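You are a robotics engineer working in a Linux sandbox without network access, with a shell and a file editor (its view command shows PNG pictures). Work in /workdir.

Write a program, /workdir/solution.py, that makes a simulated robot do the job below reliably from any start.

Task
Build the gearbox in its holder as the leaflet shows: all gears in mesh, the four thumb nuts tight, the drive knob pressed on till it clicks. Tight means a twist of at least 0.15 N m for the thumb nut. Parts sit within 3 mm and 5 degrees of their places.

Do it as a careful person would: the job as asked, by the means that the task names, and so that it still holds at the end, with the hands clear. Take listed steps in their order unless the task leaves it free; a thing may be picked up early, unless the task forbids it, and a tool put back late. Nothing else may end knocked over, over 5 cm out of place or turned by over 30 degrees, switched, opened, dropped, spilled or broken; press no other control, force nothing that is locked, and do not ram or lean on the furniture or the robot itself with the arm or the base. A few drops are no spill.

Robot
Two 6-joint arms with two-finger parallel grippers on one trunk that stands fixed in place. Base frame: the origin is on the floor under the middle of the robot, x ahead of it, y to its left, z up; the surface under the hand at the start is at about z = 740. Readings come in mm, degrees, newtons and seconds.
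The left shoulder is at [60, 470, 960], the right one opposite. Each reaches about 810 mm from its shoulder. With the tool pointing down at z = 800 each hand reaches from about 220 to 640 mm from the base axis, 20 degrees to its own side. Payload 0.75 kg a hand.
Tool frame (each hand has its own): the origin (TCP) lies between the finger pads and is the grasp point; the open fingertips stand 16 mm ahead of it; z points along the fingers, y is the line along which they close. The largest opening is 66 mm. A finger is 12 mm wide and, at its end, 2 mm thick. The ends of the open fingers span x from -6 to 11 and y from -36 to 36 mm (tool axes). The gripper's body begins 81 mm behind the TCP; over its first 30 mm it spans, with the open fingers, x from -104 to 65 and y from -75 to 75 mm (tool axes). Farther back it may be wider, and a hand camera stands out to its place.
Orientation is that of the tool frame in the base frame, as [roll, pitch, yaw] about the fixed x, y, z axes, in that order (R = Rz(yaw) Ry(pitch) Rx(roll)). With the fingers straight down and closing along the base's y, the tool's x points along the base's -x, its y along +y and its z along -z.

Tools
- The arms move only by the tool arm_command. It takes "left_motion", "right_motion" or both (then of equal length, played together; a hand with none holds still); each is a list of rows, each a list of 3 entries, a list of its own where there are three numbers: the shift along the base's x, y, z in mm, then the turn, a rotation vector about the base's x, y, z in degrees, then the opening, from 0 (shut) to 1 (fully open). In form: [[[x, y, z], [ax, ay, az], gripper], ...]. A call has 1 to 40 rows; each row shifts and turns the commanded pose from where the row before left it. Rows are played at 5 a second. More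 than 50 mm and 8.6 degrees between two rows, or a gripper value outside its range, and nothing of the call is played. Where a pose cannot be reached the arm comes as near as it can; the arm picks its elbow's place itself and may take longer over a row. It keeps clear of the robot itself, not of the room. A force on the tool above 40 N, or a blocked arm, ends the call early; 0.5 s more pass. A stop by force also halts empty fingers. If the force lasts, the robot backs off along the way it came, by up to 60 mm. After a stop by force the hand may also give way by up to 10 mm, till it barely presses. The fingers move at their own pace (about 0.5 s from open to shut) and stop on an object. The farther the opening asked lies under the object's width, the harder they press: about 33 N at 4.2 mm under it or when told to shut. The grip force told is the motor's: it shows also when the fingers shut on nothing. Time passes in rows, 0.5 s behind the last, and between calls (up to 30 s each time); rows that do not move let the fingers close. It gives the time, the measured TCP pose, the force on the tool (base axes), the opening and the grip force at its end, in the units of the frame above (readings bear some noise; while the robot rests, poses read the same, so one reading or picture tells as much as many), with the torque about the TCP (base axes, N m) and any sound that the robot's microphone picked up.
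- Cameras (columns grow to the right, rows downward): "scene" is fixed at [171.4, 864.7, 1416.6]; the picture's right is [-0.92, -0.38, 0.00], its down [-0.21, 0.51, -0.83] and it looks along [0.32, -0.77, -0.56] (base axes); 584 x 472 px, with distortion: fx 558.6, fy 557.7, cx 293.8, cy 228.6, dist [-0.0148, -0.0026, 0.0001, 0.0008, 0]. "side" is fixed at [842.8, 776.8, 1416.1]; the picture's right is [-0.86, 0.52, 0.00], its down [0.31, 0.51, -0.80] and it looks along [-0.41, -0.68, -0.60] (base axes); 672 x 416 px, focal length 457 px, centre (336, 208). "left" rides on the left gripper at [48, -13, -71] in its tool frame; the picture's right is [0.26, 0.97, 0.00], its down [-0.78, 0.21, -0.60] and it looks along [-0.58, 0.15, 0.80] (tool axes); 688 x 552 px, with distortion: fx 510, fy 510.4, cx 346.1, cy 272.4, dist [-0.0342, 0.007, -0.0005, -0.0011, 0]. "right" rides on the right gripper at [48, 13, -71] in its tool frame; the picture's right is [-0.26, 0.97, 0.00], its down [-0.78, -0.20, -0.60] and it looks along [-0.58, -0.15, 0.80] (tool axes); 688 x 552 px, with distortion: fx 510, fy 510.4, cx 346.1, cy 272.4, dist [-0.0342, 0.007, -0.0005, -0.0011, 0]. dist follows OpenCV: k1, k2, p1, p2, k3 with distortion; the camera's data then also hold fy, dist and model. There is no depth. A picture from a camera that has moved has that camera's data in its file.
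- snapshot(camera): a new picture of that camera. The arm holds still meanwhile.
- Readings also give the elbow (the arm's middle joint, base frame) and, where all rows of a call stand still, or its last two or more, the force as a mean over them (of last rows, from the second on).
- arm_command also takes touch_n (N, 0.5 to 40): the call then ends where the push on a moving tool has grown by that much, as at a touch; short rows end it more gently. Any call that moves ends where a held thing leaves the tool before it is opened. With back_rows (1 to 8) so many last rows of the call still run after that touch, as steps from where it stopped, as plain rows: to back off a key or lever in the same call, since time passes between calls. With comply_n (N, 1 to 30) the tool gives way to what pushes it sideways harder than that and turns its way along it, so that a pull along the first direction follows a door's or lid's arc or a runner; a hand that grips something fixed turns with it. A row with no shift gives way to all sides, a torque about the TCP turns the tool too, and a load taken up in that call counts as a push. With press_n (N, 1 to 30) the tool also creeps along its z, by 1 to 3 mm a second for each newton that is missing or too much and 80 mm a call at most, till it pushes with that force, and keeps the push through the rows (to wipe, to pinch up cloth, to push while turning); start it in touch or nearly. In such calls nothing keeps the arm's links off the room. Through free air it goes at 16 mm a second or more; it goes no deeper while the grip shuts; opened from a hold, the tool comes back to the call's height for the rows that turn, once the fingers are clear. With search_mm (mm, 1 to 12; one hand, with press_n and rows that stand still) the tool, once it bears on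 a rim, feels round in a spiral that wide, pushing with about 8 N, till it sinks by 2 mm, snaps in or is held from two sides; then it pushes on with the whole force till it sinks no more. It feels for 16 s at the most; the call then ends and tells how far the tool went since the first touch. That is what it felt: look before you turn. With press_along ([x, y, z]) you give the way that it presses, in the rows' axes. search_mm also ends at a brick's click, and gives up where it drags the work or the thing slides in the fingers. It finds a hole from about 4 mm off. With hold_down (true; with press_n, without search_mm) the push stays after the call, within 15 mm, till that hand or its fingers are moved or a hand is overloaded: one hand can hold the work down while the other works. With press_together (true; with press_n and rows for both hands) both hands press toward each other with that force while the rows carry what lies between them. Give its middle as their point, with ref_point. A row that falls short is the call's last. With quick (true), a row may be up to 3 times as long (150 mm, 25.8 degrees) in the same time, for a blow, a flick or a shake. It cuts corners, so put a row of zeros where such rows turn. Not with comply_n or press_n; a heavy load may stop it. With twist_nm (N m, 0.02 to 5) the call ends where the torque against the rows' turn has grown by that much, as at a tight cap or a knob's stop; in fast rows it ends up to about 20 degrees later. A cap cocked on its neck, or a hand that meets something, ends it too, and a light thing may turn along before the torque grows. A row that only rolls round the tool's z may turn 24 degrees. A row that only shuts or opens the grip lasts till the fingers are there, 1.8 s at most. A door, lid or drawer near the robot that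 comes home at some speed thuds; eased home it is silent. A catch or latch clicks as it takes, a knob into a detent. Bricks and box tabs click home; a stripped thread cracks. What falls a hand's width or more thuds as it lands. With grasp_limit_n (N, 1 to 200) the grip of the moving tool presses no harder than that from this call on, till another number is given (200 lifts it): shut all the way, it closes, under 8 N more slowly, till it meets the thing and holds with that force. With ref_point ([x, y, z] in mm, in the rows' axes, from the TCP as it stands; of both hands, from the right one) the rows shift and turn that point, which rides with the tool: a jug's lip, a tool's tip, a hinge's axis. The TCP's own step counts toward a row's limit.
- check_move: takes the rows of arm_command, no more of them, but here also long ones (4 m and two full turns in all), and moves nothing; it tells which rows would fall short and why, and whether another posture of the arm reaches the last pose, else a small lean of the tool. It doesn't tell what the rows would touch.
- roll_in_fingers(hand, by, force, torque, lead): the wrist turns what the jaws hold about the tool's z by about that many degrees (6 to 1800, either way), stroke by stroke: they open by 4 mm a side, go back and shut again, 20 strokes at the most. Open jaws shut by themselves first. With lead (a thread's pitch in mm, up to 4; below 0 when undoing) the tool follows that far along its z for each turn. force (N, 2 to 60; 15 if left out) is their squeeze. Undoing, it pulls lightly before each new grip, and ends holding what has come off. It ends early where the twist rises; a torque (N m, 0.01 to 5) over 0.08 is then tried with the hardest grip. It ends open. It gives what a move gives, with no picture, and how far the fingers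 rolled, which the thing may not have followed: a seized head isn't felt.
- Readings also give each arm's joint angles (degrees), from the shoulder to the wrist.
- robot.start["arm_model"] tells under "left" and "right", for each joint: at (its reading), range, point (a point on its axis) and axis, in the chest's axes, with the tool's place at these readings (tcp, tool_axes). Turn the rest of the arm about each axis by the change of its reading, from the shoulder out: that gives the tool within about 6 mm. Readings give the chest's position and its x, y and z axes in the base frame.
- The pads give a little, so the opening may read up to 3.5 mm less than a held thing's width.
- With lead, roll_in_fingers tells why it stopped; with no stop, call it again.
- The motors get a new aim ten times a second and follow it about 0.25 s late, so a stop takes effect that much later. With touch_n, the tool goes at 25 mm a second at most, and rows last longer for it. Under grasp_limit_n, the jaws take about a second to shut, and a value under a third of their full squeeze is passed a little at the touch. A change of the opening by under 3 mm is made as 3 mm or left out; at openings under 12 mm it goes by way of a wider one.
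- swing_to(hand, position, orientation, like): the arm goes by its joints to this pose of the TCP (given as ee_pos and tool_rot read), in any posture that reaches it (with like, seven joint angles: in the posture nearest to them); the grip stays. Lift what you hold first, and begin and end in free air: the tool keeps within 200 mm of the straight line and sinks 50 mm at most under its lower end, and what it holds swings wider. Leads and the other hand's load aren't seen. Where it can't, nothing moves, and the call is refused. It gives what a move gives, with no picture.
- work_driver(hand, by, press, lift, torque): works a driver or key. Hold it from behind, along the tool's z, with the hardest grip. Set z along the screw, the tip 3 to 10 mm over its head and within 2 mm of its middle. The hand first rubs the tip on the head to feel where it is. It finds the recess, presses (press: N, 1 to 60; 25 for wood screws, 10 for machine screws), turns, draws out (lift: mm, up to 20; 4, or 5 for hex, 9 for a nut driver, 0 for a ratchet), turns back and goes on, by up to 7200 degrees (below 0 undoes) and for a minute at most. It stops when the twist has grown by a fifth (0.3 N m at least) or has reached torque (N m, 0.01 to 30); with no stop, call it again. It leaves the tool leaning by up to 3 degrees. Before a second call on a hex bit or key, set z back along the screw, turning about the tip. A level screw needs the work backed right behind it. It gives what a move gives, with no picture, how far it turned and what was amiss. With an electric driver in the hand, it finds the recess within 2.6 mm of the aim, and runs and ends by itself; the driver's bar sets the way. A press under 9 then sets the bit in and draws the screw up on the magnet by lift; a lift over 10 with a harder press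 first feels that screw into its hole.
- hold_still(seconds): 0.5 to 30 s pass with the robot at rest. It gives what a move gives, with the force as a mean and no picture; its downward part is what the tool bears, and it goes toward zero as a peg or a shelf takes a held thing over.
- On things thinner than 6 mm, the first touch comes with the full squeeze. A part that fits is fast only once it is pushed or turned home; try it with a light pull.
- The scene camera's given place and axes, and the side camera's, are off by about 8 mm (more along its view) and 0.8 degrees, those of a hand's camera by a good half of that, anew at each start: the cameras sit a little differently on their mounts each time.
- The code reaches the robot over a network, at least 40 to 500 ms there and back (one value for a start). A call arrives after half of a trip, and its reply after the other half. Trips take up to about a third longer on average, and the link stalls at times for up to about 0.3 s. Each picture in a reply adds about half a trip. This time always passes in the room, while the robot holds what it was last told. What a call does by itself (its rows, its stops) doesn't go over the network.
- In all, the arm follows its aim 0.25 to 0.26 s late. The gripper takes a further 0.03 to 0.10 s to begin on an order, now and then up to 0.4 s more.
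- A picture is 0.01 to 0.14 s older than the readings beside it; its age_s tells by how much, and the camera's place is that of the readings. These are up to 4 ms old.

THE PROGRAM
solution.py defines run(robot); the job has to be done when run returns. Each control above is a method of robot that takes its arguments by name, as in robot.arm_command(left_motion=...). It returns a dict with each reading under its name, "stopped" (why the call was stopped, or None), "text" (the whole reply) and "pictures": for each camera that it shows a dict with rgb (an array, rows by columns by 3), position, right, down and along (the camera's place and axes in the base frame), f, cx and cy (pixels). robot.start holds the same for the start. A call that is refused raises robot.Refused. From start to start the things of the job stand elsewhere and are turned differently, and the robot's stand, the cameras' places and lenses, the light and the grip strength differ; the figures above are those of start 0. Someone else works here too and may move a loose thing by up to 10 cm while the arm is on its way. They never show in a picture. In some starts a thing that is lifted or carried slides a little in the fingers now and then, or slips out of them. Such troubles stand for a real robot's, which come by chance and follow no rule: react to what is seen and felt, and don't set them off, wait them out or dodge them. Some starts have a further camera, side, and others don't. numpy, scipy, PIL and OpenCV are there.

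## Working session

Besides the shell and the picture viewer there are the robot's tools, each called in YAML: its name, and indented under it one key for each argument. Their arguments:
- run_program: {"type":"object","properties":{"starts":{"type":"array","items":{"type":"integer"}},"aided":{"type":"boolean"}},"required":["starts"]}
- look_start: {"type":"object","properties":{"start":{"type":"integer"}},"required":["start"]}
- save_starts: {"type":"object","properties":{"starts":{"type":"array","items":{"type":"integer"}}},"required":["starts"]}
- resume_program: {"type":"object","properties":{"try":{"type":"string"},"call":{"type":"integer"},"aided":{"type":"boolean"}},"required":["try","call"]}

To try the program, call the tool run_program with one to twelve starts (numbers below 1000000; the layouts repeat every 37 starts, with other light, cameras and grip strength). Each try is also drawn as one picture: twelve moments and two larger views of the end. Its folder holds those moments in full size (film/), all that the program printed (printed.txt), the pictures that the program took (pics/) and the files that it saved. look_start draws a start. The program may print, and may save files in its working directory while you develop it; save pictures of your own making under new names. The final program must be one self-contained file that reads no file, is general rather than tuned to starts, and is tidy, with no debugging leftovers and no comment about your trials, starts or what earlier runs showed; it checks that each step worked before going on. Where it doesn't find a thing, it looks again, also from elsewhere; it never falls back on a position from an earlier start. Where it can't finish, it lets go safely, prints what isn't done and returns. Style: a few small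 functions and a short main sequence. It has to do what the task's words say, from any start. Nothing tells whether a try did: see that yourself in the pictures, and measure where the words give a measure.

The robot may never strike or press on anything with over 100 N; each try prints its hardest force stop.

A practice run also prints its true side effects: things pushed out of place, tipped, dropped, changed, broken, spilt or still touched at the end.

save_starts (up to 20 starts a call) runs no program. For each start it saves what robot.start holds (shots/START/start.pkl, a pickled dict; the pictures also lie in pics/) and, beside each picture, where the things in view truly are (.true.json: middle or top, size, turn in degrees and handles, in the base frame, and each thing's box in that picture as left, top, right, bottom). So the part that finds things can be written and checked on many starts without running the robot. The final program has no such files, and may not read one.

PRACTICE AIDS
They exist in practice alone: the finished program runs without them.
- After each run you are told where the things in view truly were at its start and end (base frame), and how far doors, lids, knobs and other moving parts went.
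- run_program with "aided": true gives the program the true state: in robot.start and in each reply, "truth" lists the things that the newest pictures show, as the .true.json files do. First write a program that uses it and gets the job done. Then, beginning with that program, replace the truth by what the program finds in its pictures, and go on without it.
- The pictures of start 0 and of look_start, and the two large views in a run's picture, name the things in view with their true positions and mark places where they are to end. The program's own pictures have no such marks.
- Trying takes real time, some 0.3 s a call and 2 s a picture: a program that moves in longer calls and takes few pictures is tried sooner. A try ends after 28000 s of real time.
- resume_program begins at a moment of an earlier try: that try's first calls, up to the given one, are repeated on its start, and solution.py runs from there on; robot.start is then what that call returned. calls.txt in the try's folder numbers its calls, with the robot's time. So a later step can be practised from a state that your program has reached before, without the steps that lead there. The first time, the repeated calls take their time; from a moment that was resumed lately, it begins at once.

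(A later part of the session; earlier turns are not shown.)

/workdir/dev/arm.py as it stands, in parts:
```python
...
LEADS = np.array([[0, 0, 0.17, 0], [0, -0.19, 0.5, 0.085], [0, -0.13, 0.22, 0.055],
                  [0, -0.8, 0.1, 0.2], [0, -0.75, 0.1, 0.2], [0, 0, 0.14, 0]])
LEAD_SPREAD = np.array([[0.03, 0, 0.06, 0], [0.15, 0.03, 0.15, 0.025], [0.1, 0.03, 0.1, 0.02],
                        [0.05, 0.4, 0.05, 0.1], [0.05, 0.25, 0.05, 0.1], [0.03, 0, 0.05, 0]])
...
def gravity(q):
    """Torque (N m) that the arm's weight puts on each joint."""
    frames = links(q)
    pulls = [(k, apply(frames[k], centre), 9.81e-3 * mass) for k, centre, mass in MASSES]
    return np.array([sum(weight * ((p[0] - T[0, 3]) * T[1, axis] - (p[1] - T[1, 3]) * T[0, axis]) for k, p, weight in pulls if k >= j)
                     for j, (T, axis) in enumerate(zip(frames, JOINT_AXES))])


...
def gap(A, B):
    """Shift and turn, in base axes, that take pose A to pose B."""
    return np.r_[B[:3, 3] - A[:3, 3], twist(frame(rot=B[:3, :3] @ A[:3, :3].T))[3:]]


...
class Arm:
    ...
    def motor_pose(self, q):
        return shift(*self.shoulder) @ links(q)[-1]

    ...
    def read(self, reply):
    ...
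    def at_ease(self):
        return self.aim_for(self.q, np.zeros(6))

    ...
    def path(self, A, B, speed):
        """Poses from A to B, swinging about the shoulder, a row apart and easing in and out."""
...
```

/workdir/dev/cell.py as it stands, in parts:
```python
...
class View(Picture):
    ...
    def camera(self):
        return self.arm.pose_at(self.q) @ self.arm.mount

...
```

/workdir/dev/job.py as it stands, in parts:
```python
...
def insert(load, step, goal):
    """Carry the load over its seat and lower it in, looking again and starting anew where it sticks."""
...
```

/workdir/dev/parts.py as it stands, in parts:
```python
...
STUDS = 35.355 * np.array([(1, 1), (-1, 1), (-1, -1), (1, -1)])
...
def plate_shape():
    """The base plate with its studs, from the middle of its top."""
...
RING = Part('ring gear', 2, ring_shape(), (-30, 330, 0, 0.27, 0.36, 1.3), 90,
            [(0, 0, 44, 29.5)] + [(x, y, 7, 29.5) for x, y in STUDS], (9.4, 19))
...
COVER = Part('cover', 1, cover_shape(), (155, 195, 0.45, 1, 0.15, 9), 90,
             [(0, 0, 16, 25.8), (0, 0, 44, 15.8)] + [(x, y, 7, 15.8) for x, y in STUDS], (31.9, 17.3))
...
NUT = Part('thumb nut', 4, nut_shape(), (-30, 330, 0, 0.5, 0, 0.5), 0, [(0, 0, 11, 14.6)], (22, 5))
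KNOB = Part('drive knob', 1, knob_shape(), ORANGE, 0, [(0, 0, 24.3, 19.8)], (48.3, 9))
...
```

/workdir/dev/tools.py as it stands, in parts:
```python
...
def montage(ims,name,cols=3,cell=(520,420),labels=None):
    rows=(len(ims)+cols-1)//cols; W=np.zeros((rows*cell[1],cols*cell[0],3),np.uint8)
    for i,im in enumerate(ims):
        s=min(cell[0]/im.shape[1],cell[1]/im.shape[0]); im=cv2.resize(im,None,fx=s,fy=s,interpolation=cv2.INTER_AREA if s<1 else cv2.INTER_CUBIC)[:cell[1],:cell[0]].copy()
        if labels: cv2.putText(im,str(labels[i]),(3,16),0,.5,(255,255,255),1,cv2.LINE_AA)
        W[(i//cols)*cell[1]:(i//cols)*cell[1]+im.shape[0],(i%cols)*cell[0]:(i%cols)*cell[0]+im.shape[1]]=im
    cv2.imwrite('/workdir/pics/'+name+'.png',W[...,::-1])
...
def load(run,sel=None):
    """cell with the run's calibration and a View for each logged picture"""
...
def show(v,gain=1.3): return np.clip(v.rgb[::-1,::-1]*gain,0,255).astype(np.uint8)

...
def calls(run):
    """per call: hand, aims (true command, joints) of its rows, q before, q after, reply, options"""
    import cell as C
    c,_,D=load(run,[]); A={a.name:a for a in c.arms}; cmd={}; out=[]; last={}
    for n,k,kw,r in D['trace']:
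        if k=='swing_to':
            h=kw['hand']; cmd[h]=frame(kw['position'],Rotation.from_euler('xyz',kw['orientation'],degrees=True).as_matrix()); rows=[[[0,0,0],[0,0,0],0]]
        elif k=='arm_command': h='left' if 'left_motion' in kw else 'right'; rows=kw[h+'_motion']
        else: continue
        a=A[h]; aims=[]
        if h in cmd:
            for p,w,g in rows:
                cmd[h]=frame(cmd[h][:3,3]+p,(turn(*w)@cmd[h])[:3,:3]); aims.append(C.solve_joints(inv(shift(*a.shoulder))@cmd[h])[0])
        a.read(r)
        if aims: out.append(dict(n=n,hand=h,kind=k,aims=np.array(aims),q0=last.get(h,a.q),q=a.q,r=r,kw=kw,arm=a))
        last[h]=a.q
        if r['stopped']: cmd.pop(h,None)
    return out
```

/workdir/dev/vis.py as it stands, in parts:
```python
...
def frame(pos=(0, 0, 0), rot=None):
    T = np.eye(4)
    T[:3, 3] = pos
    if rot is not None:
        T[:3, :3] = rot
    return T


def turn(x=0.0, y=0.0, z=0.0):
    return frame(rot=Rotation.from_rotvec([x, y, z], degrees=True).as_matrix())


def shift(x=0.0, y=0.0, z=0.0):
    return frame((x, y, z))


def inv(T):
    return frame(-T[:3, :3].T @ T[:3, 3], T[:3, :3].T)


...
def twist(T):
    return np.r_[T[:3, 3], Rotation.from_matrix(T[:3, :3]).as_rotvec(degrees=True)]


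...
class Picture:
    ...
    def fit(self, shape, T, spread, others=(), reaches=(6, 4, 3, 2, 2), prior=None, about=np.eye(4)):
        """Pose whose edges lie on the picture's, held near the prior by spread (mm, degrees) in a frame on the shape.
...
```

View /workdir/pics/a.png

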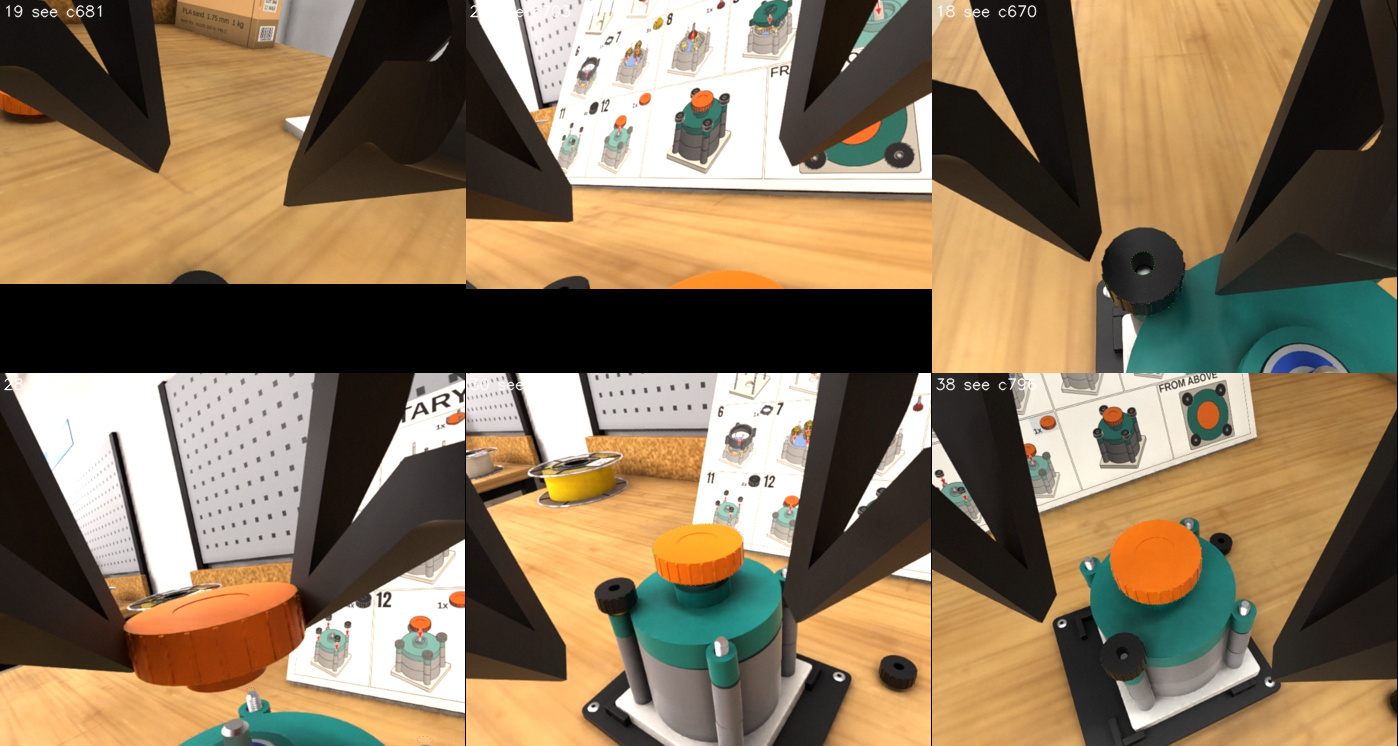

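```bash
cd /workdir/dev; cat > i1.py <<'E'
from tools import *
from cell import *
import sys
K=calls(sys.argv[1]); a0,a1=int(sys.argv[2]),int(sys.argv[3])
for k in K:
    if a0<=k['n']<=a1:
        a=k['arm']; A=k['aims']
        print(k['n'],k['hand'][0],k['kind'][0],len(A),'t %.1f'%k['r']['time'],'dq',k['q']-k['q0'],'lead',A[-1]-k['q'],'gap',gap(a.motor_pose(k['q']),a.motor_pose(A[-1]))[:3].round(1),k['q'].round() if len(A)>6 else '')
E
python3 i1.py 020_start12 578 676 | cut -c1-210
```

```text
578 l a 5 t 827.5 dq [-0.06 -8.7  -4.23  0.16 12.66 -0.09] lead [ 0.02 -2.63 -0.98 -0.3   0.41  0.28] gap [ 2.5 -5.8 30.4] 
579 l a 9 t 829.9 dq [ 25.93  14.66 -26.62 -10.07  14.99  38.71] lead [ 0.15  0.01 -1.58 -0.26  0.77  0.24] gap [ 3.6 -1.8  9. ] [-35.  45.  54. -11.  67.  34.]
581 l a 4 t 831.4 dq [ 0.1  -0.28  1.73 -0.35 -1.67  0.65] lead [ 0.2  -2.96  0.02 -0.28 -0.16  0.41] gap [ 3.8 -1.1 31.1] 
582 l a 3 t 832.6 dq [ 0.01  0.   -0.04 -0.08 -0.46  0.52] lead [-0.   -1.62 -0.32 -0.06  0.08 -0.06] gap [ 2.3 -1.9 18.9] 
583 l a 3 t 833.7 dq [-0.01 -0.05  0.01  0.01  0.53 -0.46] lead [ 0.02 -1.56 -0.36 -0.16 -0.18  0.12] gap [ 3.2 -2.4 18.8] 
584 l a 3 t 834.9 dq [ 0.12  0.    0.02  0.02 -0.6   0.41] lead [ 0.09 -1.62 -0.38 -0.16  0.19  0.03] gap [ 2.6 -1.3 19.2] 
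585 l a 3 t 836.1 dq [-0.14 -0.   -0.11 -0.11  0.68 -0.01] lead [-0.13 -1.62 -0.24 -0.04 -0.29  0.05] gap [ 2.3 -3.3 18.6] 
586 l a 3 t 837.2 dq [ 0.13 -0.   -0.04 -0.02 -0.42  0.02] lead [ 0.14 -1.62 -0.32 -0.12  0.03  0.02] gap [ 3.2 -0.9 18.9] 
587 l a 3 t 838.4 dq [-0.12  0.03 -0.07 -0.1   0.54  0.  ] lead [-0.1  -1.65 -0.28 -0.04 -0.24  0.04] gap [ 2.5 -3.  19.1] 
588 l a 3 t 839.5 dq [ 0.19 -0.04 -0.19 -0.06 -0.3   0.09] lead [ 0.11 -1.58 -0.17 -0.08 -0.08 -0.05] gap [ 2.9 -0.8 17.7] 
589 l a 5 t 841.1 dq [-0.    0.99 -0.04 -0.14 -0.03  0.11] lead [ 0.01 -0.39 -0.31 -0.   -0.09 -0.07] gap [ 1.9 -1.1  6. ] 
590 l a 3 t 842.3 dq [ 0.03  0.71 -0.13  0.02  0.04  0.01] lead [-0.03 -0.69 -0.23 -0.16 -0.16  0.03] gap [ 1.7 -2.   8.7] 
591 l a 4 t 843.7 dq [-0.14  0.31  0.66 -0.02 -1.03 -0.02] lead [-0.36 -0.58  0.46  0.23 -0.71 -0.23] gap [-0.8 -2.9  3.7] 
592 l a 3 t 844.8 dq [-0.26  0.01  0.58  0.51 -0.78 -0.19] lead [-0.1  -0.47  0.1  -0.31 -0.32  0.04] gap [ 0.1 -2.4  4.7] 
593 l a 2 t 846.3 dq [ 0.    0.01 -0.08  0.2   0.08 -0.05] lead [ 0.   -1.77 -0.27 -0.34 -0.2   0.09] gap [ 3.3 -3.4 20.5] 
594 l a 5 t 847.9 dq [-0.01 -1.26 -3.89  0.31  5.04 -0.78] lead [ 0.02 -3.35  0.08 -0.02 -0.63 -0.13] gap [ 4.  -2.5 35.2] 
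595 l a 8 t 850.0 dq [ -4.71  -6.68   6.46   9.42  12.85 -39.26] lead [-0.07 -3.33  0.92 -0.16 -0.36 -0.07] gap [-1.2 -0.5 26.2] [-39.  39.  59.  -2.  82.  -5.]
597 l a 11 t 854.4 dq [-17.91  -2.43  24.64  -0.23 -21.93   4.01] lead [-0.03 -0.3   0.25  0.04 -0.4  -0.04] gap [ 0.2 -0.6  1.4] [-57.  36.  84.  -2.  60.  -1.]
599 l a 4 t 855.9 dq [ 0.02  3.32  0.79 -0.07 -4.21  0.24] lead [-0.07 -0.25  0.04  0.12 -0.19 -0.32] gap [ 0.4 -1.1  2. ] 
600 l a 5 t 857.5 dq [-0.    1.75 -0.45  0.18 -2.33 -0.47] lead [-0.07 -0.39 -0.39  0.02 -0.51 -0.01] gap [ 2.6 -5.   5.1] 
601 l a 5 t 859.0 dq [ 0.01  0.78  0.09 -0.01 -0.39  0.11] lead [-0.   -0.19 -0.28 -0.04  0.29 -0.08] gap [ 0.7 -1.3  2.8] 
602 l a 2 t 860.2 dq [ 0.    0.01 -0.03  0.04  0.09  0.09] lead [ 0.01 -1.68 -0.17 -0.09 -0.19 -0.05] gap [ 3.8 -6.2 15.2] 
603 l a 6 t 862.0 dq [-0.02 -3.8  -0.39 -0.01  3.46  0.1 ] lead [ 0.02 -2.52 -0.74 -0.05  0.24 -0.06] gap [ 5.6 -8.7 25.2] 
605 l a 5 t 863.9 dq [-0.05 -7.91 -5.22 -0.03 12.6  -0.29] lead [ 0.01 -2.73 -0.79  0.02  0.55  0.21] gap [ 2.7 -3.9 27.7] 
606 l a 26 t 869.6 dq [  20.47   13.5   -21.3     1.58    9.94 -109.67] lead [ 0.   -0.24 -0.01 -0.01 -0.36 -0.27] gap [ 1.3 -1.   2.3] [ -37.   44.   57.   -0.   79. -111.]
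608 l a 4 t 871.3 dq [-0.14 -0.88  2.65  0.31 -3.47 -0.06] lead [-0.24 -2.89  0.19 -0.04 -0.31 -0.09] gap [ 1.8 -4.4 26.7] 
609 l a 3 t 872.4 dq [-0.2  -0.01  0.01  0.   -0.32  0.05] lead [-0.07 -1.62 -0.32 -0.04 -0.04 -0.02] gap [ 2.6 -3.  17.2] 
610 l a 3 t 873.6 dq [ 0.14  0.01 -0.03 -0.12  0.4  -0.42] lead [ 0.11 -1.64 -0.28  0.08 -0.22  0.06] gap [ 4.3 -1.6 17.2] 
611 l a 3 t 874.7 dq [ 0.01 -0.03  0.01 -0.02 -0.39  0.41] lead [-0.   -1.6  -0.32 -0.01 -0.04  0.06] gap [ 3.  -2.4 17. ] 
612 l a 4 t 876.1 dq [ 0.01  0.6  -0.03 -0.09  0.26  0.02] lead [-0.01 -0.2  -0.27  0.06 -0.36  0.01] gap [ 2.4 -1.6  3.3] 
613 l a 3 t 877.3 dq [-0.05  0.51 -0.14 -0.02  0.05 -0.02] lead [ 0.05 -0.31 -0.16 -0.01 -0.14  0.05] gap [ 1.7 -0.7  3.8] 
614 l a 3 t 878.4 dq [-0.01  0.01 -0.01 -0.   -0.01 -0.  ] lead [ 0.01 -0.03 -0.29 -0.03 -0.09  0.03] gap [ 1.4 -1.   1.8] 
615 l a 3 t 879.6 dq [-0.    0.01  0.    0.   -0.01  0.  ] lead [ 0.01  0.04 -0.3  -0.04 -0.08  0.03] gap [ 1.3 -1.1  1.2] 
616 l a 32 t 886.6 dq [  0.25   1.33  -2.36  -2.73   2.17 230.71] lead [-0.26 -1.68  0.12  0.02  0.01  0.26] gap [ 0.2 -3.2 15.4] [-37.  46.  57.  -3.  78. 120.]
618 l a 2 t 888.0 dq [-0.02  0.02 -0.15 -0.02  0.25 -0.01] lead [ 0.03 -1.55 -0.27 -0.05 -0.17 -0.03] gap [ 3.5 -2.5 16.2] 
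619 l a 5 t 889.5 dq [-0.   -1.45 -3.54 -0.07  4.69 -0.02] lead [ 0.01 -2.97 -0.42  0.01 -0.09 -0.19] gap [ 3.8 -2.7 30.7] 
620 l a 23 t 894.7 dq [  -2.09  -16.95   23.97    1.3    -7.77 -125.06] lead [-0.02 -2.52  0.3  -0.17 -0.42  0.03] gap [ 0.5 -1.4 19.7] [-39.  27.  78.  -2.  75.  -5.]
622 l a 22 t 900.2 dq [   2.5    16.55  -20.06   -0.37    3.55 -105.01] lead [ 0.06 -0.09 -0.44  0.1   0.2  -0.08] gap [ 1.7 -0.1  3.1] [ -37.   44.   58.   -2.   78. -110.]
623 l a 6 t 902.0 dq [ 0.02  1.25  1.5  -0.01 -2.59 -0.04] lead [-0.25 -0.21 -0.17  0.17 -0.14  0.12] gap [ 0.2 -2.4  2.8] 
625 l a 2 t 903.9 dq [-0.01 -0.   -0.31  0.01  0.4   0.04] lead [-0.02 -1.52 -0.13  0.05 -0.41 -0.14] gap [ 3.6 -2.7 15.2] 
626 l a 31 t 910.7 dq [ -0.83  -0.14   0.42   0.04  -0.86 219.08] lead [ 0.02 -2.96  0.22 -0.15 -0.48  0.29] gap [ 4.  -3.4 27.4] [-37.  45.  59.  -2.  75. 109.]
627 l a 2 t 911.9 dq [ 0.04 -0.13 -0.2  -0.02  0.19  0.01] lead [-0.03 -1.42 -0.18 -0.05 -0.27  0.02] gap [ 3.  -2.8 14.6] 
628 l a 40 t 920.6 dq [   0.95    0.45   -0.93   -0.22    0.95 -198.81] lead [-0.1  -2.84  0.33  0.29 -0.64 -0.35] gap [ 4.1 -2.9 25.6] [-36.  45.  58.  -2.  76. -90.]
629 l a 5 t 922.2 dq [ -0.05  -0.3    0.58   0.26  -0.4  -19.99] lead [-0.21 -2.81  0.26  0.04 -0.48 -0.37] gap [ 2.7 -4.3 25.6] 
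631 l a 2 t 924.3 dq [ 0.04 -0.02 -0.34 -0.13  0.56 -0.02] lead [-0.06 -1.48 -0.12  0.17 -0.53 -0.12] gap [ 3.8 -2.8 14.9] 
632 l a 31 t 931.1 dq [ -1.08  -0.7    1.47   0.33  -1.43 218.42] lead [ 0.17 -2.76 -0.15 -0.18  0.07  0.64] gap [ 4.3 -1.9 27.3] [-37.  44.  60.  -2.  75. 108.]
633 l a 2 t 932.3 dq [ 0.01 -0.03  0.02  0.19 -0.06 -0.02] lead [-0.   -1.51 -0.4  -0.26 -0.02  0.05] gap [ 2.9 -3.4 16.6] 
634 l a 40 t 940.9 dq [   1.14    1.11   -1.64   -0.47    1.16 -198.43] lead [-0.16 -2.86  0.3   0.11 -0.56 -0.31] gap [ 3.3 -3.9 26. ] [-36.  45.  58.  -2.  76. -90.]
635 l a 5 t 942.4 dq [ -0.02  -0.3    0.52  -0.11  -0.28 -20.09] lead [-0.29 -2.83  0.29  0.22 -0.52 -0.24] gap [ 2.6 -4.5 25.6] 
637 l a 2 t 944.4 dq [ 0.06 -0.03  0.09  0.    0.05  0.03] lead [-0.09 -1.49 -0.55  0.04 -0.04 -0.16] gap [ 3.6 -3.6 17.1] 
638 l a 31 t 951.2 dq [ -1.22  -0.44   0.95   0.42  -0.94 218.49] lead [ 0.09 -2.97  0.28 -0.16 -0.33  0.33] gap [ 3.7 -2.4 27. ] [-37.  45.  60.  -2.  75. 108.]
639 l a 2 t 952.4 dq [ 0.01 -0.04  0.09  0.19 -0.1   0.08] lead [-0.   -1.51 -0.47 -0.26  0.01 -0.05] gap [ 3.2 -3.5 16.9] 
640 l a 40 t 961.0 dq [   1.17    0.96   -1.81   -0.51    1.18 -198.12] lead [-0.16 -2.99  0.5   0.11 -0.54 -0.71] gap [ 2.7 -3.4 26.2] [-36.  45.  58.  -2.  76. -90.]
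641 l a 5 t 962.6 dq [  0.04  -0.35   0.61  -0.04  -0.11 -20.27] lead [-0.35 -2.91  0.4   0.15 -0.67 -0.46] gap [ 2.3 -5.2 25.9] 
643 l a 2 t 964.5 dq [ 0.07 -0.01 -0.23 -0.33  0.3   0.22] lead [-0.09 -1.53 -0.18  0.34 -0.35 -0.28] gap [ 3.8 -2.4 15.6] 
644 l a 31 t 971.3 dq [ -1.31  -0.95   1.87   0.82  -1.81 218.36] lead [ 0.1  -2.85  0.11 -0.12 -0.11  0.29] gap [ 3.7 -2.1 26.7] [-37.  44.  60.  -2.  75. 109.]
645 l a 2 t 972.5 dq [ 0.   -0.06 -0.05  0.19  0.03  0.03] lead [ 0.   -1.49 -0.33 -0.26 -0.11  0.01] gap [ 2.9 -3.3 16. ] 
646 l a 40 t 981.0 dq [   1.21    1.42   -2.15   -0.74    1.54 -198.32] lead [-0.17 -3.    0.52  0.2  -0.59 -0.73] gap [ 2.9 -3.3 26.2] [-36.  45.  58.  -2.  76. -90.]
647 l a 5 t 982.6 dq [ -0.01  -0.27   0.59   0.17  -0.43 -20.11] lead [-0.31 -3.    0.43  0.03 -0.4  -0.63] gap [ 1.5 -4.7 26.5] 
649 l a 2 t 984.6 dq [ 0.15 -0.02 -0.16 -0.18  0.35  0.35] lead [-0.17 -1.5  -0.29  0.19 -0.33 -0.43] gap [ 3.4 -3.7 15.9] 
650 l a 31 t 991.4 dq [ -1.43  -0.78   1.67   0.35  -1.29 218.55] lead [ 0.15 -3.13  0.52 -0.07 -0.36  0.11] gap [ 3.7 -1.3 27.3] [-38.  44.  60.  -2.  75. 109.]
651 l a 2 t 992.6 dq [ 0.01 -0.03 -0.06  0.24 -0.    0.02] lead [-0.   -1.51 -0.32 -0.3  -0.08  0.01] gap [ 2.8 -3.4 16.2] 
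652 l a 40 t 1001.2 dq [   1.36    1.14   -2.06   -0.69    1.37 -198.6 ] lead [-0.25 -3.01  0.59  0.31 -0.67 -0.93] gap [ 2.7 -3.6 25.9] [-36.  46.  58.  -2.  76. -89.]
653 l a 5 t 1002.7 dq [ -0.    -0.32   0.5    0.1   -0.44 -19.9 ] lead [-0.4  -2.96  0.61  0.21 -0.47 -1.04] gap [ 0.9 -4.5 25.3] 
654 l a 2 t 1004.7 dq [ 0.11 -0.01 -0.12 -0.37  0.27  0.65] lead [-0.1  -1.54 -0.26  0.3  -0.36 -0.61] gap [ 4.  -2.8 16.2] 
655 l a 31 t 1011.5 dq [ -1.56  -0.62   1.47   1.26  -0.98 218.37] lead [ 0.21 -3.39  0.91 -0.19 -0.66  0.03] gap [ 3.5 -0.9 27.8] [-38.  45.  60.  -1.  75. 110.]
656 l a 2 t 1012.6 dq [-0.03 -0.08 -0.16  0.27  0.03 -0.  ] lead [ 0.04 -1.47 -0.22 -0.33 -0.12  0.04] gap [ 2.6 -2.9 15.2] 
657 l a 40 t 1021.2 dq [   1.47    0.83   -1.27   -1.16    0.6  -198.88] lead [-0.23 -2.8   0.18  0.21 -0.15 -1.16] gap [ 2.4 -3.6 26. ] [-36.  45.  58.  -2.  76. -89.]
658 l a 5 t 1022.7 dq [  0.01  -0.09  -0.01   0.03   0.28 -20.2 ] lead [-0.39 -2.97  0.7   0.17 -0.67 -0.98] gap [ 1.1 -4.7 24.9] 
660 l a 2 t 1024.7 dq [ 0.2  -0.06 -0.61 -0.27  0.71  0.47] lead [-0.23 -1.48  0.19  0.32 -0.74 -0.58] gap [ 2.6 -3.3 13.3] 
661 l a 31 t 1031.5 dq [ -1.55  -1.1    2.51   0.84  -1.6  218.64] lead [ 0.09 -3.32  0.63 -0.05 -0.36 -0.28] gap [ 3.1 -1.4 28.4] [-38.  44.  60.  -2.  75. 110.]
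662 l a 2 t 1032.7 dq [-0.   -0.01 -0.05  0.17 -0.09  0.33] lead [ 0.01 -1.54 -0.33 -0.23  0.01 -0.29] gap [ 2.7 -3.  16.4] 
663 l a 40 t 1041.3 dq [   1.36    1.44   -2.15   -0.69    0.99 -199.29] lead [-0.25 -2.91  0.58  0.12 -0.59 -1.11] gap [ 2.  -3.9 25. ] [-36.  45.  58.  -2.  76. -89.]
664 l a 5 t 1042.9 dq [  0.03  -0.24   0.5    0.01  -0.29 -20.18] lead [-0.43 -2.94  0.59  0.11 -0.54 -0.95] gap [ 0.8 -5.2 25.2] 
665 l a 2 t 1044.7 dq [ 0.31 -0.03 -0.52 -0.46  0.79  0.9 ] lead [-0.3  -1.53  0.14  0.39 -0.87 -0.87] gap [ 3.  -4.1 14. ] 
666 l a 31 t 1051.4 dq [ -1.88  -1.23   2.69   1.17  -1.92 217.93] lead [ 0.14 -3.28  0.64 -0.23 -0.48  0.11] gap [ 3.3 -1.8 28.1] [-38.  44.  61.  -1.  74. 109.]
667 l a 2 t 1052.4 dq [ 0.02 -0.08 -0.07  0.17  0.14  0.58] lead [-0.01 -1.46 -0.31 -0.23 -0.22 -0.55] gap [ 3.1 -3.5 15.6] 
668 l a 40 t 1061.0 dq [   1.7     1.68   -2.62   -1.1     1.17 -198.93] lead [-0.42 -3.01  0.59  0.32 -0.49 -1.42] gap [ 1.2 -4.5 25.9] [-36.  46.  58.  -2.  76. -89.]
669 l a 5 t 1062.5 dq [ -0.06  -0.49   0.73   0.1   -0.25 -20.38] lead [-0.51 -2.79  0.38  0.22 -0.47 -1.05] gap [ 0.9 -5.8 24.8] 
671 l a 2 t 1064.7 dq [ 0.26 -0.04 -0.37 -0.4   0.55  0.87] lead [-0.28 -1.49 -0.07  0.41 -0.56 -0.99] gap [ 3.  -3.7 14.6] 
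672 l a 31 t 1071.5 dq [ -1.92  -0.89   1.96   1.09  -1.53 218.11] lead [ 0.08 -3.36  0.86  0.01 -0.47 -0.22] gap [ 2.7 -1.  27.6] [-38.  44.  60.  -2.  74. 110.]
673 l a 2 t 1072.7 dq [ 0.19 -0.08 -0.28  0.2   0.31  0.72] lead [-0.18 -1.47 -0.11 -0.26 -0.39 -0.68] gap [ 1.8 -4.6 14.7] 
674 l a 40 t 1081.2 dq [   1.6     1.42   -2.14   -0.92    1.18 -199.3 ] lead [-0.48 -2.91  0.72  0.25 -0.8  -1.44] gap [ 1.  -5.3 24.3] [-36.  46.  58.  -2.  76. -89.]
675 l a 5 t 1082.8 dq [ -0.03  -0.41   0.75  -0.04  -0.6  -20.  ] lead [-0.6  -2.77  0.48  0.29 -0.44 -1.46] gap [ 0.  -6.  24.1] 
676 l a 2 t 1084.6 dq [ 0.38 -0.04  0.01 -0.6   0.47  1.51] lead [-0.37 -1.52 -0.39  0.53 -0.55 -1.48] gap [ 3.9 -5.  16.6] 
```

```bash
cd /workdir/dev; sed -n '625,629p' ../runs/020_start12/calls.txt | cut -c1-400; cat > i2.py <<'E'
from tools import *
import cell as C, sys
c,_,D=load('020_start12',[]); a=c.arms[0]
for name,fp,fw in (('exact',lambda p:p,lambda w:w),('r1',lambda p:np.round(p,1),lambda w:np.round(w,1)),('r2',lambda p:np.round(p,2),lambda w:np.round(w,2)),('r12',lambda p:np.round(p,1),lambda w:np.round(w,2)),
   ('cut2',lambda p:np.trunc(np.array(p)*100)/100,lambda w:np.trunc(np.array(w)*100)/100)):
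    cmd=None; L=[]
    for n,k,kw,r in D['trace']:
        if k=='swing_to' and kw['hand']=='left': cmd=frame(kw['position'],Rotation.from_euler('xyz',kw['orientation'],degrees=True).as_matrix())
        elif 'left_motion' in kw and cmd is not None:
            for p,w,g in kw['left_motion']: cmd=frame(cmd[:3,3]+fp(p),(turn(*fw(w))@cmd)[:3,:3])
            if n in(629,635,641,647,653,658,664,669,675):
                a.read(r); L.append(C.gap(a.motor_pose(a.q),cmd))
    L=np.array(L); print(name,np.polyfit(range(len(L)),L,1)[0].round(3),L[0],L[-1])
print([t[2] for t in D['trace'] if t[0]==626][0]['left_motion'][:6]); print([t[2] for t in D['trace'] if t[0]==628][0]['left_motion'][:8])
E
python3 i2.py
```

```text
625 903.9 s arm_command
626 910.7 s arm_command
627 911.9 s arm_command
628 920.6 s arm_command
629 922.2 s arm_command
exact [-0.32 -0.18 -0.19  0.04  0.03  0.09] [ 2.68 -4.27 25.6  -1.77 -2.43  0.17] [ 0.05 -5.96 24.07 -1.39 -2.29  0.8 ]
r1 [0.   0.07 0.03 0.78 0.7  0.67] [ 3.38 -3.89 26.69 -1.05 -2.01  1.84] [ 3.28 -3.39 27.19  5.08  3.55  7.21]
r2 [-0.3  -0.25 -0.17  0.    0.01  0.02] [ 2.73 -4.32 25.45 -1.83 -2.28  0.19] [ 0.18 -6.52 24.1  -1.73 -2.34  0.21]
r12 [0.   0.07 0.03 0.   0.01 0.02] [ 3.38 -3.89 26.69 -1.83 -2.28  0.19] [ 3.28 -3.39 27.19 -1.73 -2.34  0.21]
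cut2 [-0.29 -0.2  -0.09  0.04  0.12  0.06] [ 2.73 -4.38 25.97 -1.72 -2.37 -0.02] [ 0.32 -6.19 25.3  -1.32 -1.49  0.33]
[[[0.597714, -0.245543, -9.527358], [0.526717, 0.447245, -7.608438], 0.0], [[0.351826, 0.273999, -0.025673], [0.131645, -0.267832, -7.350092], 0.0], [[0.48889, -0.198432, -0.009656], [0.012177, -0.305148, -7.331422], 0.0], [[0.458566, -0.260125, -0.00924], [0.012207, -0.305043, -7.331357], 0.0], [[0.420745, -0.317567, -0.008946], [0.012224, -0.304932, -7.331219], 0.0], [[0.376044, -0.36982, -0.00878], [0.012227, -0.304817, -7.331008], 0.0]]
[[[0.407065, 0.537372, -5.005519], [0.389087, 0.653192, 4.917763], 0.5454545454545454], [[0.407065, 0.537372, -5.005519], [0.389087, 0.653192, 4.917763], 0.5454545454545454], [[0.124386, -0.289518, 0.010973], [-0.032378, 0.230355, 5.001109], 0.5454545454545454], [[0.124386, -0.289518, 0.010973], [-0.032378, 0.230355, 5.001109], 0.5454545454545454], [[0.226436, -0.158166, 0.007231], [-0.003804, 0.212188, 4.993347], 0.5454545454545454], [[0.226436, -0.158166, 0.007231], [-0.003804, 0.212188, 4.993347], 0.5454545454545454], [[0.251284, -0.115863, 0.007147], [-0.00385, 0.212118, 4.993382], 0.5454545454545454], [[0.251284, -0.115863, 0.007147], [-0.00385, 0.212118, 4.993382], 0.5454545454545454]]
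```

```bash
cd /workdir/dev; sed -i 's/cmd\[h\]=frame(cmd\[h\]\[:3,3\]+p,(turn(\*w)@cmd\[h\])\[:3,:3\]); aims/cmd[h]=frame(cmd[h][:3,3]+np.round(p,1),(turn(*np.round(w,2))@cmd[h])[:3,:3]); aims/' tools.py; cat > i3.py <<'E'
from tools import *
from cell import *
import sys
K=[k for r in sys.argv[1:] for k in calls(r)]
for h in ('left','right'):
  for j in range(6):
    X=[];Y=[];S=[]
    for k in K:
        if k['hand']!=h or k['kind']!='arm_command' or len(k['aims'])<3 or abs(k['r'][h+'_contact_force'][2])>6 or np.abs(k['aims'][-1]-k['aims'][-2]).max()>1e-6: continue
        if 'grasp' in str(k['kw'].keys()): continue
        A=k['aims'][:,j]; d=k['q'][j]-k['q0'][j]
        step=np.diff(A); step=step[np.abs(step)>1e-3]
        if len(k['aims'])==3: continue
        if abs(d)<0.8 or not len(step) or (np.sign(step[-3:])!=np.sign(d)).any(): continue
        g=gravity(k['q'])[j]; w=np.sign(d); X.append([1,g,w,w*abs(g)]); Y.append(A[-1]-k['q'][j])
    if len(X)<4: continue
    X=np.array(X);Y=np.array(Y); P=np.diag(1/np.maximum(LEAD_SPREAD[j],1e-4)**2)*.15**2
    b=LEADS[j]+np.linalg.solve(X.T@X+P,X.T@(Y-X@LEADS[j])); print(h,j,len(Y),b.round(3),'sd %.2f'%(Y-X@b).std(),'prior sd %.2f'%np.sqrt(((Y-X@LEADS[j])**2).mean()))
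print('nudges')
for k in K:
    A=k['aims']
    if len(A)==3 and np.abs(A[-1]-A[-2]).max()<1e-6 and np.abs(A[0]-A[1]).max()>.02 and abs(A[0,1]-A[1,1])<.03:
        a=k['arm']; a.q=k['q0']; mid=a.at_ease()-a.q
        print(k['n'],k['hand'][0],*['| %5.2f %5.2f %5.2f'%(A[0,j]-mid[j]-k['q0'][j],A[-1,j]-mid[j]-k['q0'][j],k['q'][j]-k['q0'][j]) for j in (0,2,3,4,5)])
E
python3 i3.py 020_start12
```

```text
left 0 13 [0.01 0.   0.17 0.  ] sd 0.13 prior sd 0.14
left 1 31 [-0.13 -0.18  0.64  0.08] sd 0.26 prior sd 0.29
left 2 28 [ 0.05 -0.11  0.29  0.07] sd 0.37 prior sd 0.42
left 3 8 [ 0.   -0.78  0.02  0.19] sd 0.22 prior sd 0.26
left 4 34 [-0.02 -0.71  0.14  0.31] sd 0.29 prior sd 0.30
left 5 35 [2.44 0.   3.54 0.  ] sd 25.41 prior sd 26.11
right 0 4 [-0.02  0.    0.22  0.  ] sd 0.11 prior sd 0.20
right 1 10 [-0.01 -0.2   0.55  0.08] sd 0.09 prior sd 0.12
right 2 6 [ 0.07 -0.1   0.1   0.03] sd 0.15 prior sd 0.33
right 3 8 [ 0.07 -1.58  0.12  0.23] sd 0.42 prior sd 0.49
right 4 13 [-0.   -0.44  0.18  0.05] sd 0.23 prior sd 0.30
right 5 8 [-0.05  0.    0.23  0.  ] sd 0.47 prior sd 0.54
nudges
555 r | -0.00 -0.01 -0.01 |  0.06  0.06 -0.04 | -0.01 -0.01 -0.09 | -0.81 -0.47 -0.58 |  0.00 -0.00  0.02
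556 r |  0.41  0.22  0.12 |  0.06  0.08  0.03 | -0.00 -0.01 -0.02 |  0.87  0.44  0.38 | -0.01 -0.01 -0.03
582 l | -0.00 -0.00  0.01 |  0.08  0.05 -0.04 | -0.03 -0.03 -0.08 | -0.80 -0.23 -0.46 |  0.90  0.46  0.52
583 l |  0.00  0.00 -0.01 |  0.04  0.02  0.01 | -0.03 -0.03  0.01 |  0.86  0.52  0.53 | -0.81 -0.33 -0.46
584 l |  0.43  0.21  0.12 |  0.05  0.06  0.02 | -0.03 -0.04  0.02 | -0.78 -0.26 -0.60 |  0.90  0.45  0.41
585 l | -0.43 -0.28 -0.14 |  0.08  0.08 -0.11 | -0.03 -0.04 -0.11 |  0.85  0.55  0.68 |  0.05  0.05 -0.01
586 l |  0.43  0.26  0.13 |  0.07  0.07 -0.04 | -0.04 -0.04 -0.02 | -0.77 -0.22 -0.42 |  0.05  0.05  0.02
587 l | -0.43 -0.22 -0.12 |  0.08  0.09 -0.07 | -0.03 -0.04 -0.10 |  0.86  0.47  0.54 |  0.04  0.04  0.00
588 l |  0.44  0.31  0.19 |  0.07  0.07 -0.19 | -0.04 -0.05 -0.06 | -0.76 -0.20 -0.30 |  0.05  0.06  0.09
592 l | -0.26 -0.35 -0.26 |  0.83  1.11  0.58 |  0.15  0.33  0.51 | -0.50 -0.95 -0.78 | -0.06 -0.16 -0.19
609 l | -0.37 -0.24 -0.20 |  0.09  0.10  0.01 | -0.02 -0.02  0.00 | -0.73 -0.18 -0.32 |  0.05  0.05  0.05
610 l |  0.44  0.27  0.14 |  0.10  0.12 -0.03 | -0.02 -0.02 -0.12 |  0.90  0.35  0.40 | -0.81 -0.34 -0.42
611 l |  0.04  0.03  0.01 |  0.14  0.15  0.01 | -0.02 -0.02 -0.02 | -0.76 -0.27 -0.39 |  0.91  0.47  0.41
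706 r | -0.43 -0.32 -0.18 | -0.04 -0.03 -0.05 | -0.35 -0.33 -0.67 |  0.99  0.99  0.66 |  0.51  0.48  1.04
707 r |  0.44  0.28  0.16 | -0.02 -0.02 -0.03 | -0.35 -0.36 -1.11 |  0.03  0.03 -0.00 | -0.44 -0.02  0.69
716 r | -0.43 -0.23 -0.18 | -0.04 -0.05 -0.06 | -0.03 -0.02 -0.12 |  1.18  1.19  1.00 |  0.21  0.20  0.20
717 r |  0.45  0.34  0.29 | -0.03 -0.05 -0.09 | -0.02 -0.02 -0.21 | -0.62 -0.13 -0.20 |  0.20  0.21  0.27
718 r | -0.42 -0.30 -0.18 | -0.05 -0.05 -0.46 | -0.04 -0.05 -0.30 |  0.28  0.27  0.33 |  0.23  0.23  0.41
719 r |  0.46  0.27  0.14 | -0.02 -0.03 -0.49 | -0.03 -0.04 -0.39 |  1.14  0.67  1.13 |  0.21  0.22  0.62
720 r | -0.42 -0.24 -0.10 | -0.06 -0.03 -0.06 | -0.05 -0.05 -0.31 | -0.59 -0.32 -0.59 | -0.62 -0.31 -0.09
721 r |  0.46  0.29  0.18 | -0.08 -0.06 -0.31 | -0.05 -0.05  0.03 |  1.18  0.67  0.73 |  0.23  0.23  0.10
722 r | -0.42 -0.30 -0.22 | -0.09 -0.10 -0.41 | -0.05 -0.05 -0.13 | -0.59 -0.07 -0.08 |  0.23  0.23  0.26
747 l |  0.05  0.06 -0.01 |  0.31  0.30 -0.02 | -0.05 -0.06 -0.03 | -1.05 -0.75 -0.56 |  0.11  0.13 -0.02
754 l |  0.48  0.31  0.25 |  1.34  1.30  1.05 | -0.71 -0.24 -0.30 | -1.90 -1.90 -1.72 |  0.82  0.58  0.48
755 l | -0.34 -0.23 -0.10 |  0.24  0.22  0.30 | -0.07 -0.07 -0.05 | -0.98 -0.74 -0.68 |  0.13  0.13  0.13
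761 l | -0.40 -0.20 -0.14 |  2.54  2.52  2.15 |  0.80  0.28  0.40 | -2.48 -2.46 -2.37 | -0.89 -0.65 -0.69
762 l |  0.06  0.06  0.01 |  0.29  0.29  0.18 | -0.04 -0.04  0.11 | -1.06 -0.66 -0.63 |  0.11  0.11 -0.01
769 l |  0.02  0.02  0.01 |  3.14  3.14  2.71 |  0.08  0.08 -0.09 | -2.69 -2.69 -2.56 | -0.85 -0.67 -0.70
770 l |  0.48  0.28  0.26 |  0.19  0.20  0.39 | -0.05 -0.06 -0.19 | -1.04 -0.61 -0.83 |  0.95  0.46  0.54
771 l | -0.37 -0.28 -0.10 |  0.19  0.21  0.23 | -0.05 -0.05 -0.11 |  0.84  0.27  0.24 | -0.71 -0.23 -0.18
772 l |  0.06  0.06 -0.01 |  0.21  0.20  0.34 | -0.05 -0.05  0.04 | -1.05 -0.69 -0.88 |  0.13  0.13 -0.04
779 l | -0.41 -0.37 -0.20 |  4.98  4.96  3.78 |  0.77  0.76  0.61 | -4.43 -4.42 -3.51 | -2.07 -2.06 -1.73
780 l |  0.05  0.05 -0.02 |  0.23  0.22  0.16 | -0.07 -0.07 -0.03 | -1.07 -0.64 -0.42 | -0.70 -0.26 -0.38
```

```bash
cd /workdir/dev; python3 - <<'E'
from tools import *
c,_,D=load('020_start12',[]); a=c.arms[0]
for n,k,kw,r in D['trace']:
    if n in (672,676,677,678,679): a.read(r); print(n,k,a.q,r['left_moment'],r['left_contact_force'],r['left_width'],r['left_grip_force'],r['time'],r['stopped'],{k:v for k,v in r.items() if k in('heard',)})
    if 'heard' in r: print(n,r['heard'])
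E
cat ../runs/020_start12/calls.txt | tail -3; ls ../runs/020_start12/film; python3 - <<'E'
import sys; sys.path.insert(0,'/workdir/dev')
import os; os.chdir('/workdir/dev')
from tools import *
from cell import *
c,V,D=load('020_start12',[25,30,18,11]); H=c.holder
for i in (11,25,30):
    v=V[i]; F=v.log['fits']; cas=[T for s,T in F if len(s['points'])>600]
    for name,sh,T in (('nut',NUT.shape,H@shift(*STUDS[1],77)),('cover',COVER.shape,H@shift(z=60)),('knob',KNOB.shape,H@shift(z=91)),('plate',plate_shape(),H)):
        U,share,_=v.fit(sh,inv(v.camera)@T,(2,2,5,.3,.3,2),[v.fingers]+[(RING.shape,inv(v.camera)@H@shift(z=z)) for z in(0,30)],(10,8,6,4,3,2,2)); print(i,name,twist(inv(T)@v.camera@U),share)
E
```

```text
672 arm_command [-37.74  44.18  60.43  -1.51  74.48 109.67] [0.13, 0.13, 0.11] [10.7, -10.8, -1.9] 20.7 12.5 1071.5 None {}
676 arm_command [ -35.61   45.07   58.78   -2.87   75.83 -107.4 ] [0.18, 0.28, -0.12] [3.3, -4.0, 3.6] 20.7 13.2 1084.6 None {}
677 arm_command [-35.41  48.66  51.79  -2.3   79.6  -43.91] [0.03, 0.1, 0.02] [10.2, -5.6, 0.7] 0.0 26.3 1087.7 stopped in row 10 (left hand): the held thing left the tool; the commanded pose is now the measured one {}
678 swing_to [-35.3   48.66  51.61  -2.18  79.63 -43.91] [-0.16, -0.11, 0.04] [-4.1, 5.2, -2.9] 0.0 25.9 1089.4 None {}
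679 arm_command [-35.3   47.15  48.88  -2.42  83.48 -43.83] [-0.07, -0.19, 0.01] [1.0, -0.1, -3.4] 0.0 26.2 1090.6 None {}
733 snap
798 1252.9 s snapshot
799 1254.6 s arm_command
800 1254.7 s snapshot
00_774s.png
01_818s.png
02_862s.png
03_911s.png
04_961s.png
05_1013s.png
06_1013s.png
07_1071s.png
08_1131s.png
09_1191s.png
10_1255s.png
11_1255s.png
11 nut [-0.41 -0.27  4.87  0.03  0.05 -0.  ] 0.8942307692307693
11 cover [ 0.14 -0.37  0.12 -0.05 -0.02 -0.22] 0.7600896860986547
11 knob [ 0.21 -0.15  0.71  0.01  0.04  0.01] 0.23853211009174313
11 plate [-4.2   0.63  3.03  0.04  0.23 -0.54] 0.4808743169398907
25 nut [-1.2  -0.63 -0.5   0.03  0.03  0.01] 0.8556701030927835
25 cover [-0.57 -0.54  1.61 -0.89 -0.95  0.45] 0.7217194570135747
25 knob [ 0.75 -0.44 -1.34  0.01 -0.02  0.  ] 0.19626168224299065
25 plate [-2.71 -0.52  1.28 -0.12  0.76  0.1 ] 0.47761194029850745
30 nut [-0.96 -1.57 -1.17 -0.1   0.04 -0.  ] 0.8454545454545455
30 cover [-0.76 -0.86  2.06 -1.17 -1.08  0.14] 0.5857142857142857
30 knob [-1.73 -0.75 -0.22 -0.01  0.08  0.  ] 0.9722222222222222
30 plate [-0.55 -0.76  0.09 -0.08 -0.    0.04] 0.6147540983606558
```

```bash
cd /workdir/dev; python3 - <<'E'
from tools import *
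c,V,D=load('020_start12',[11,25,30,17])
montage([show(V[i])[230:552,130:560] for i in (11,25,30,17)],'a',2,(700,525),[11,25,30,17])
E
```

```text
(no output)
```

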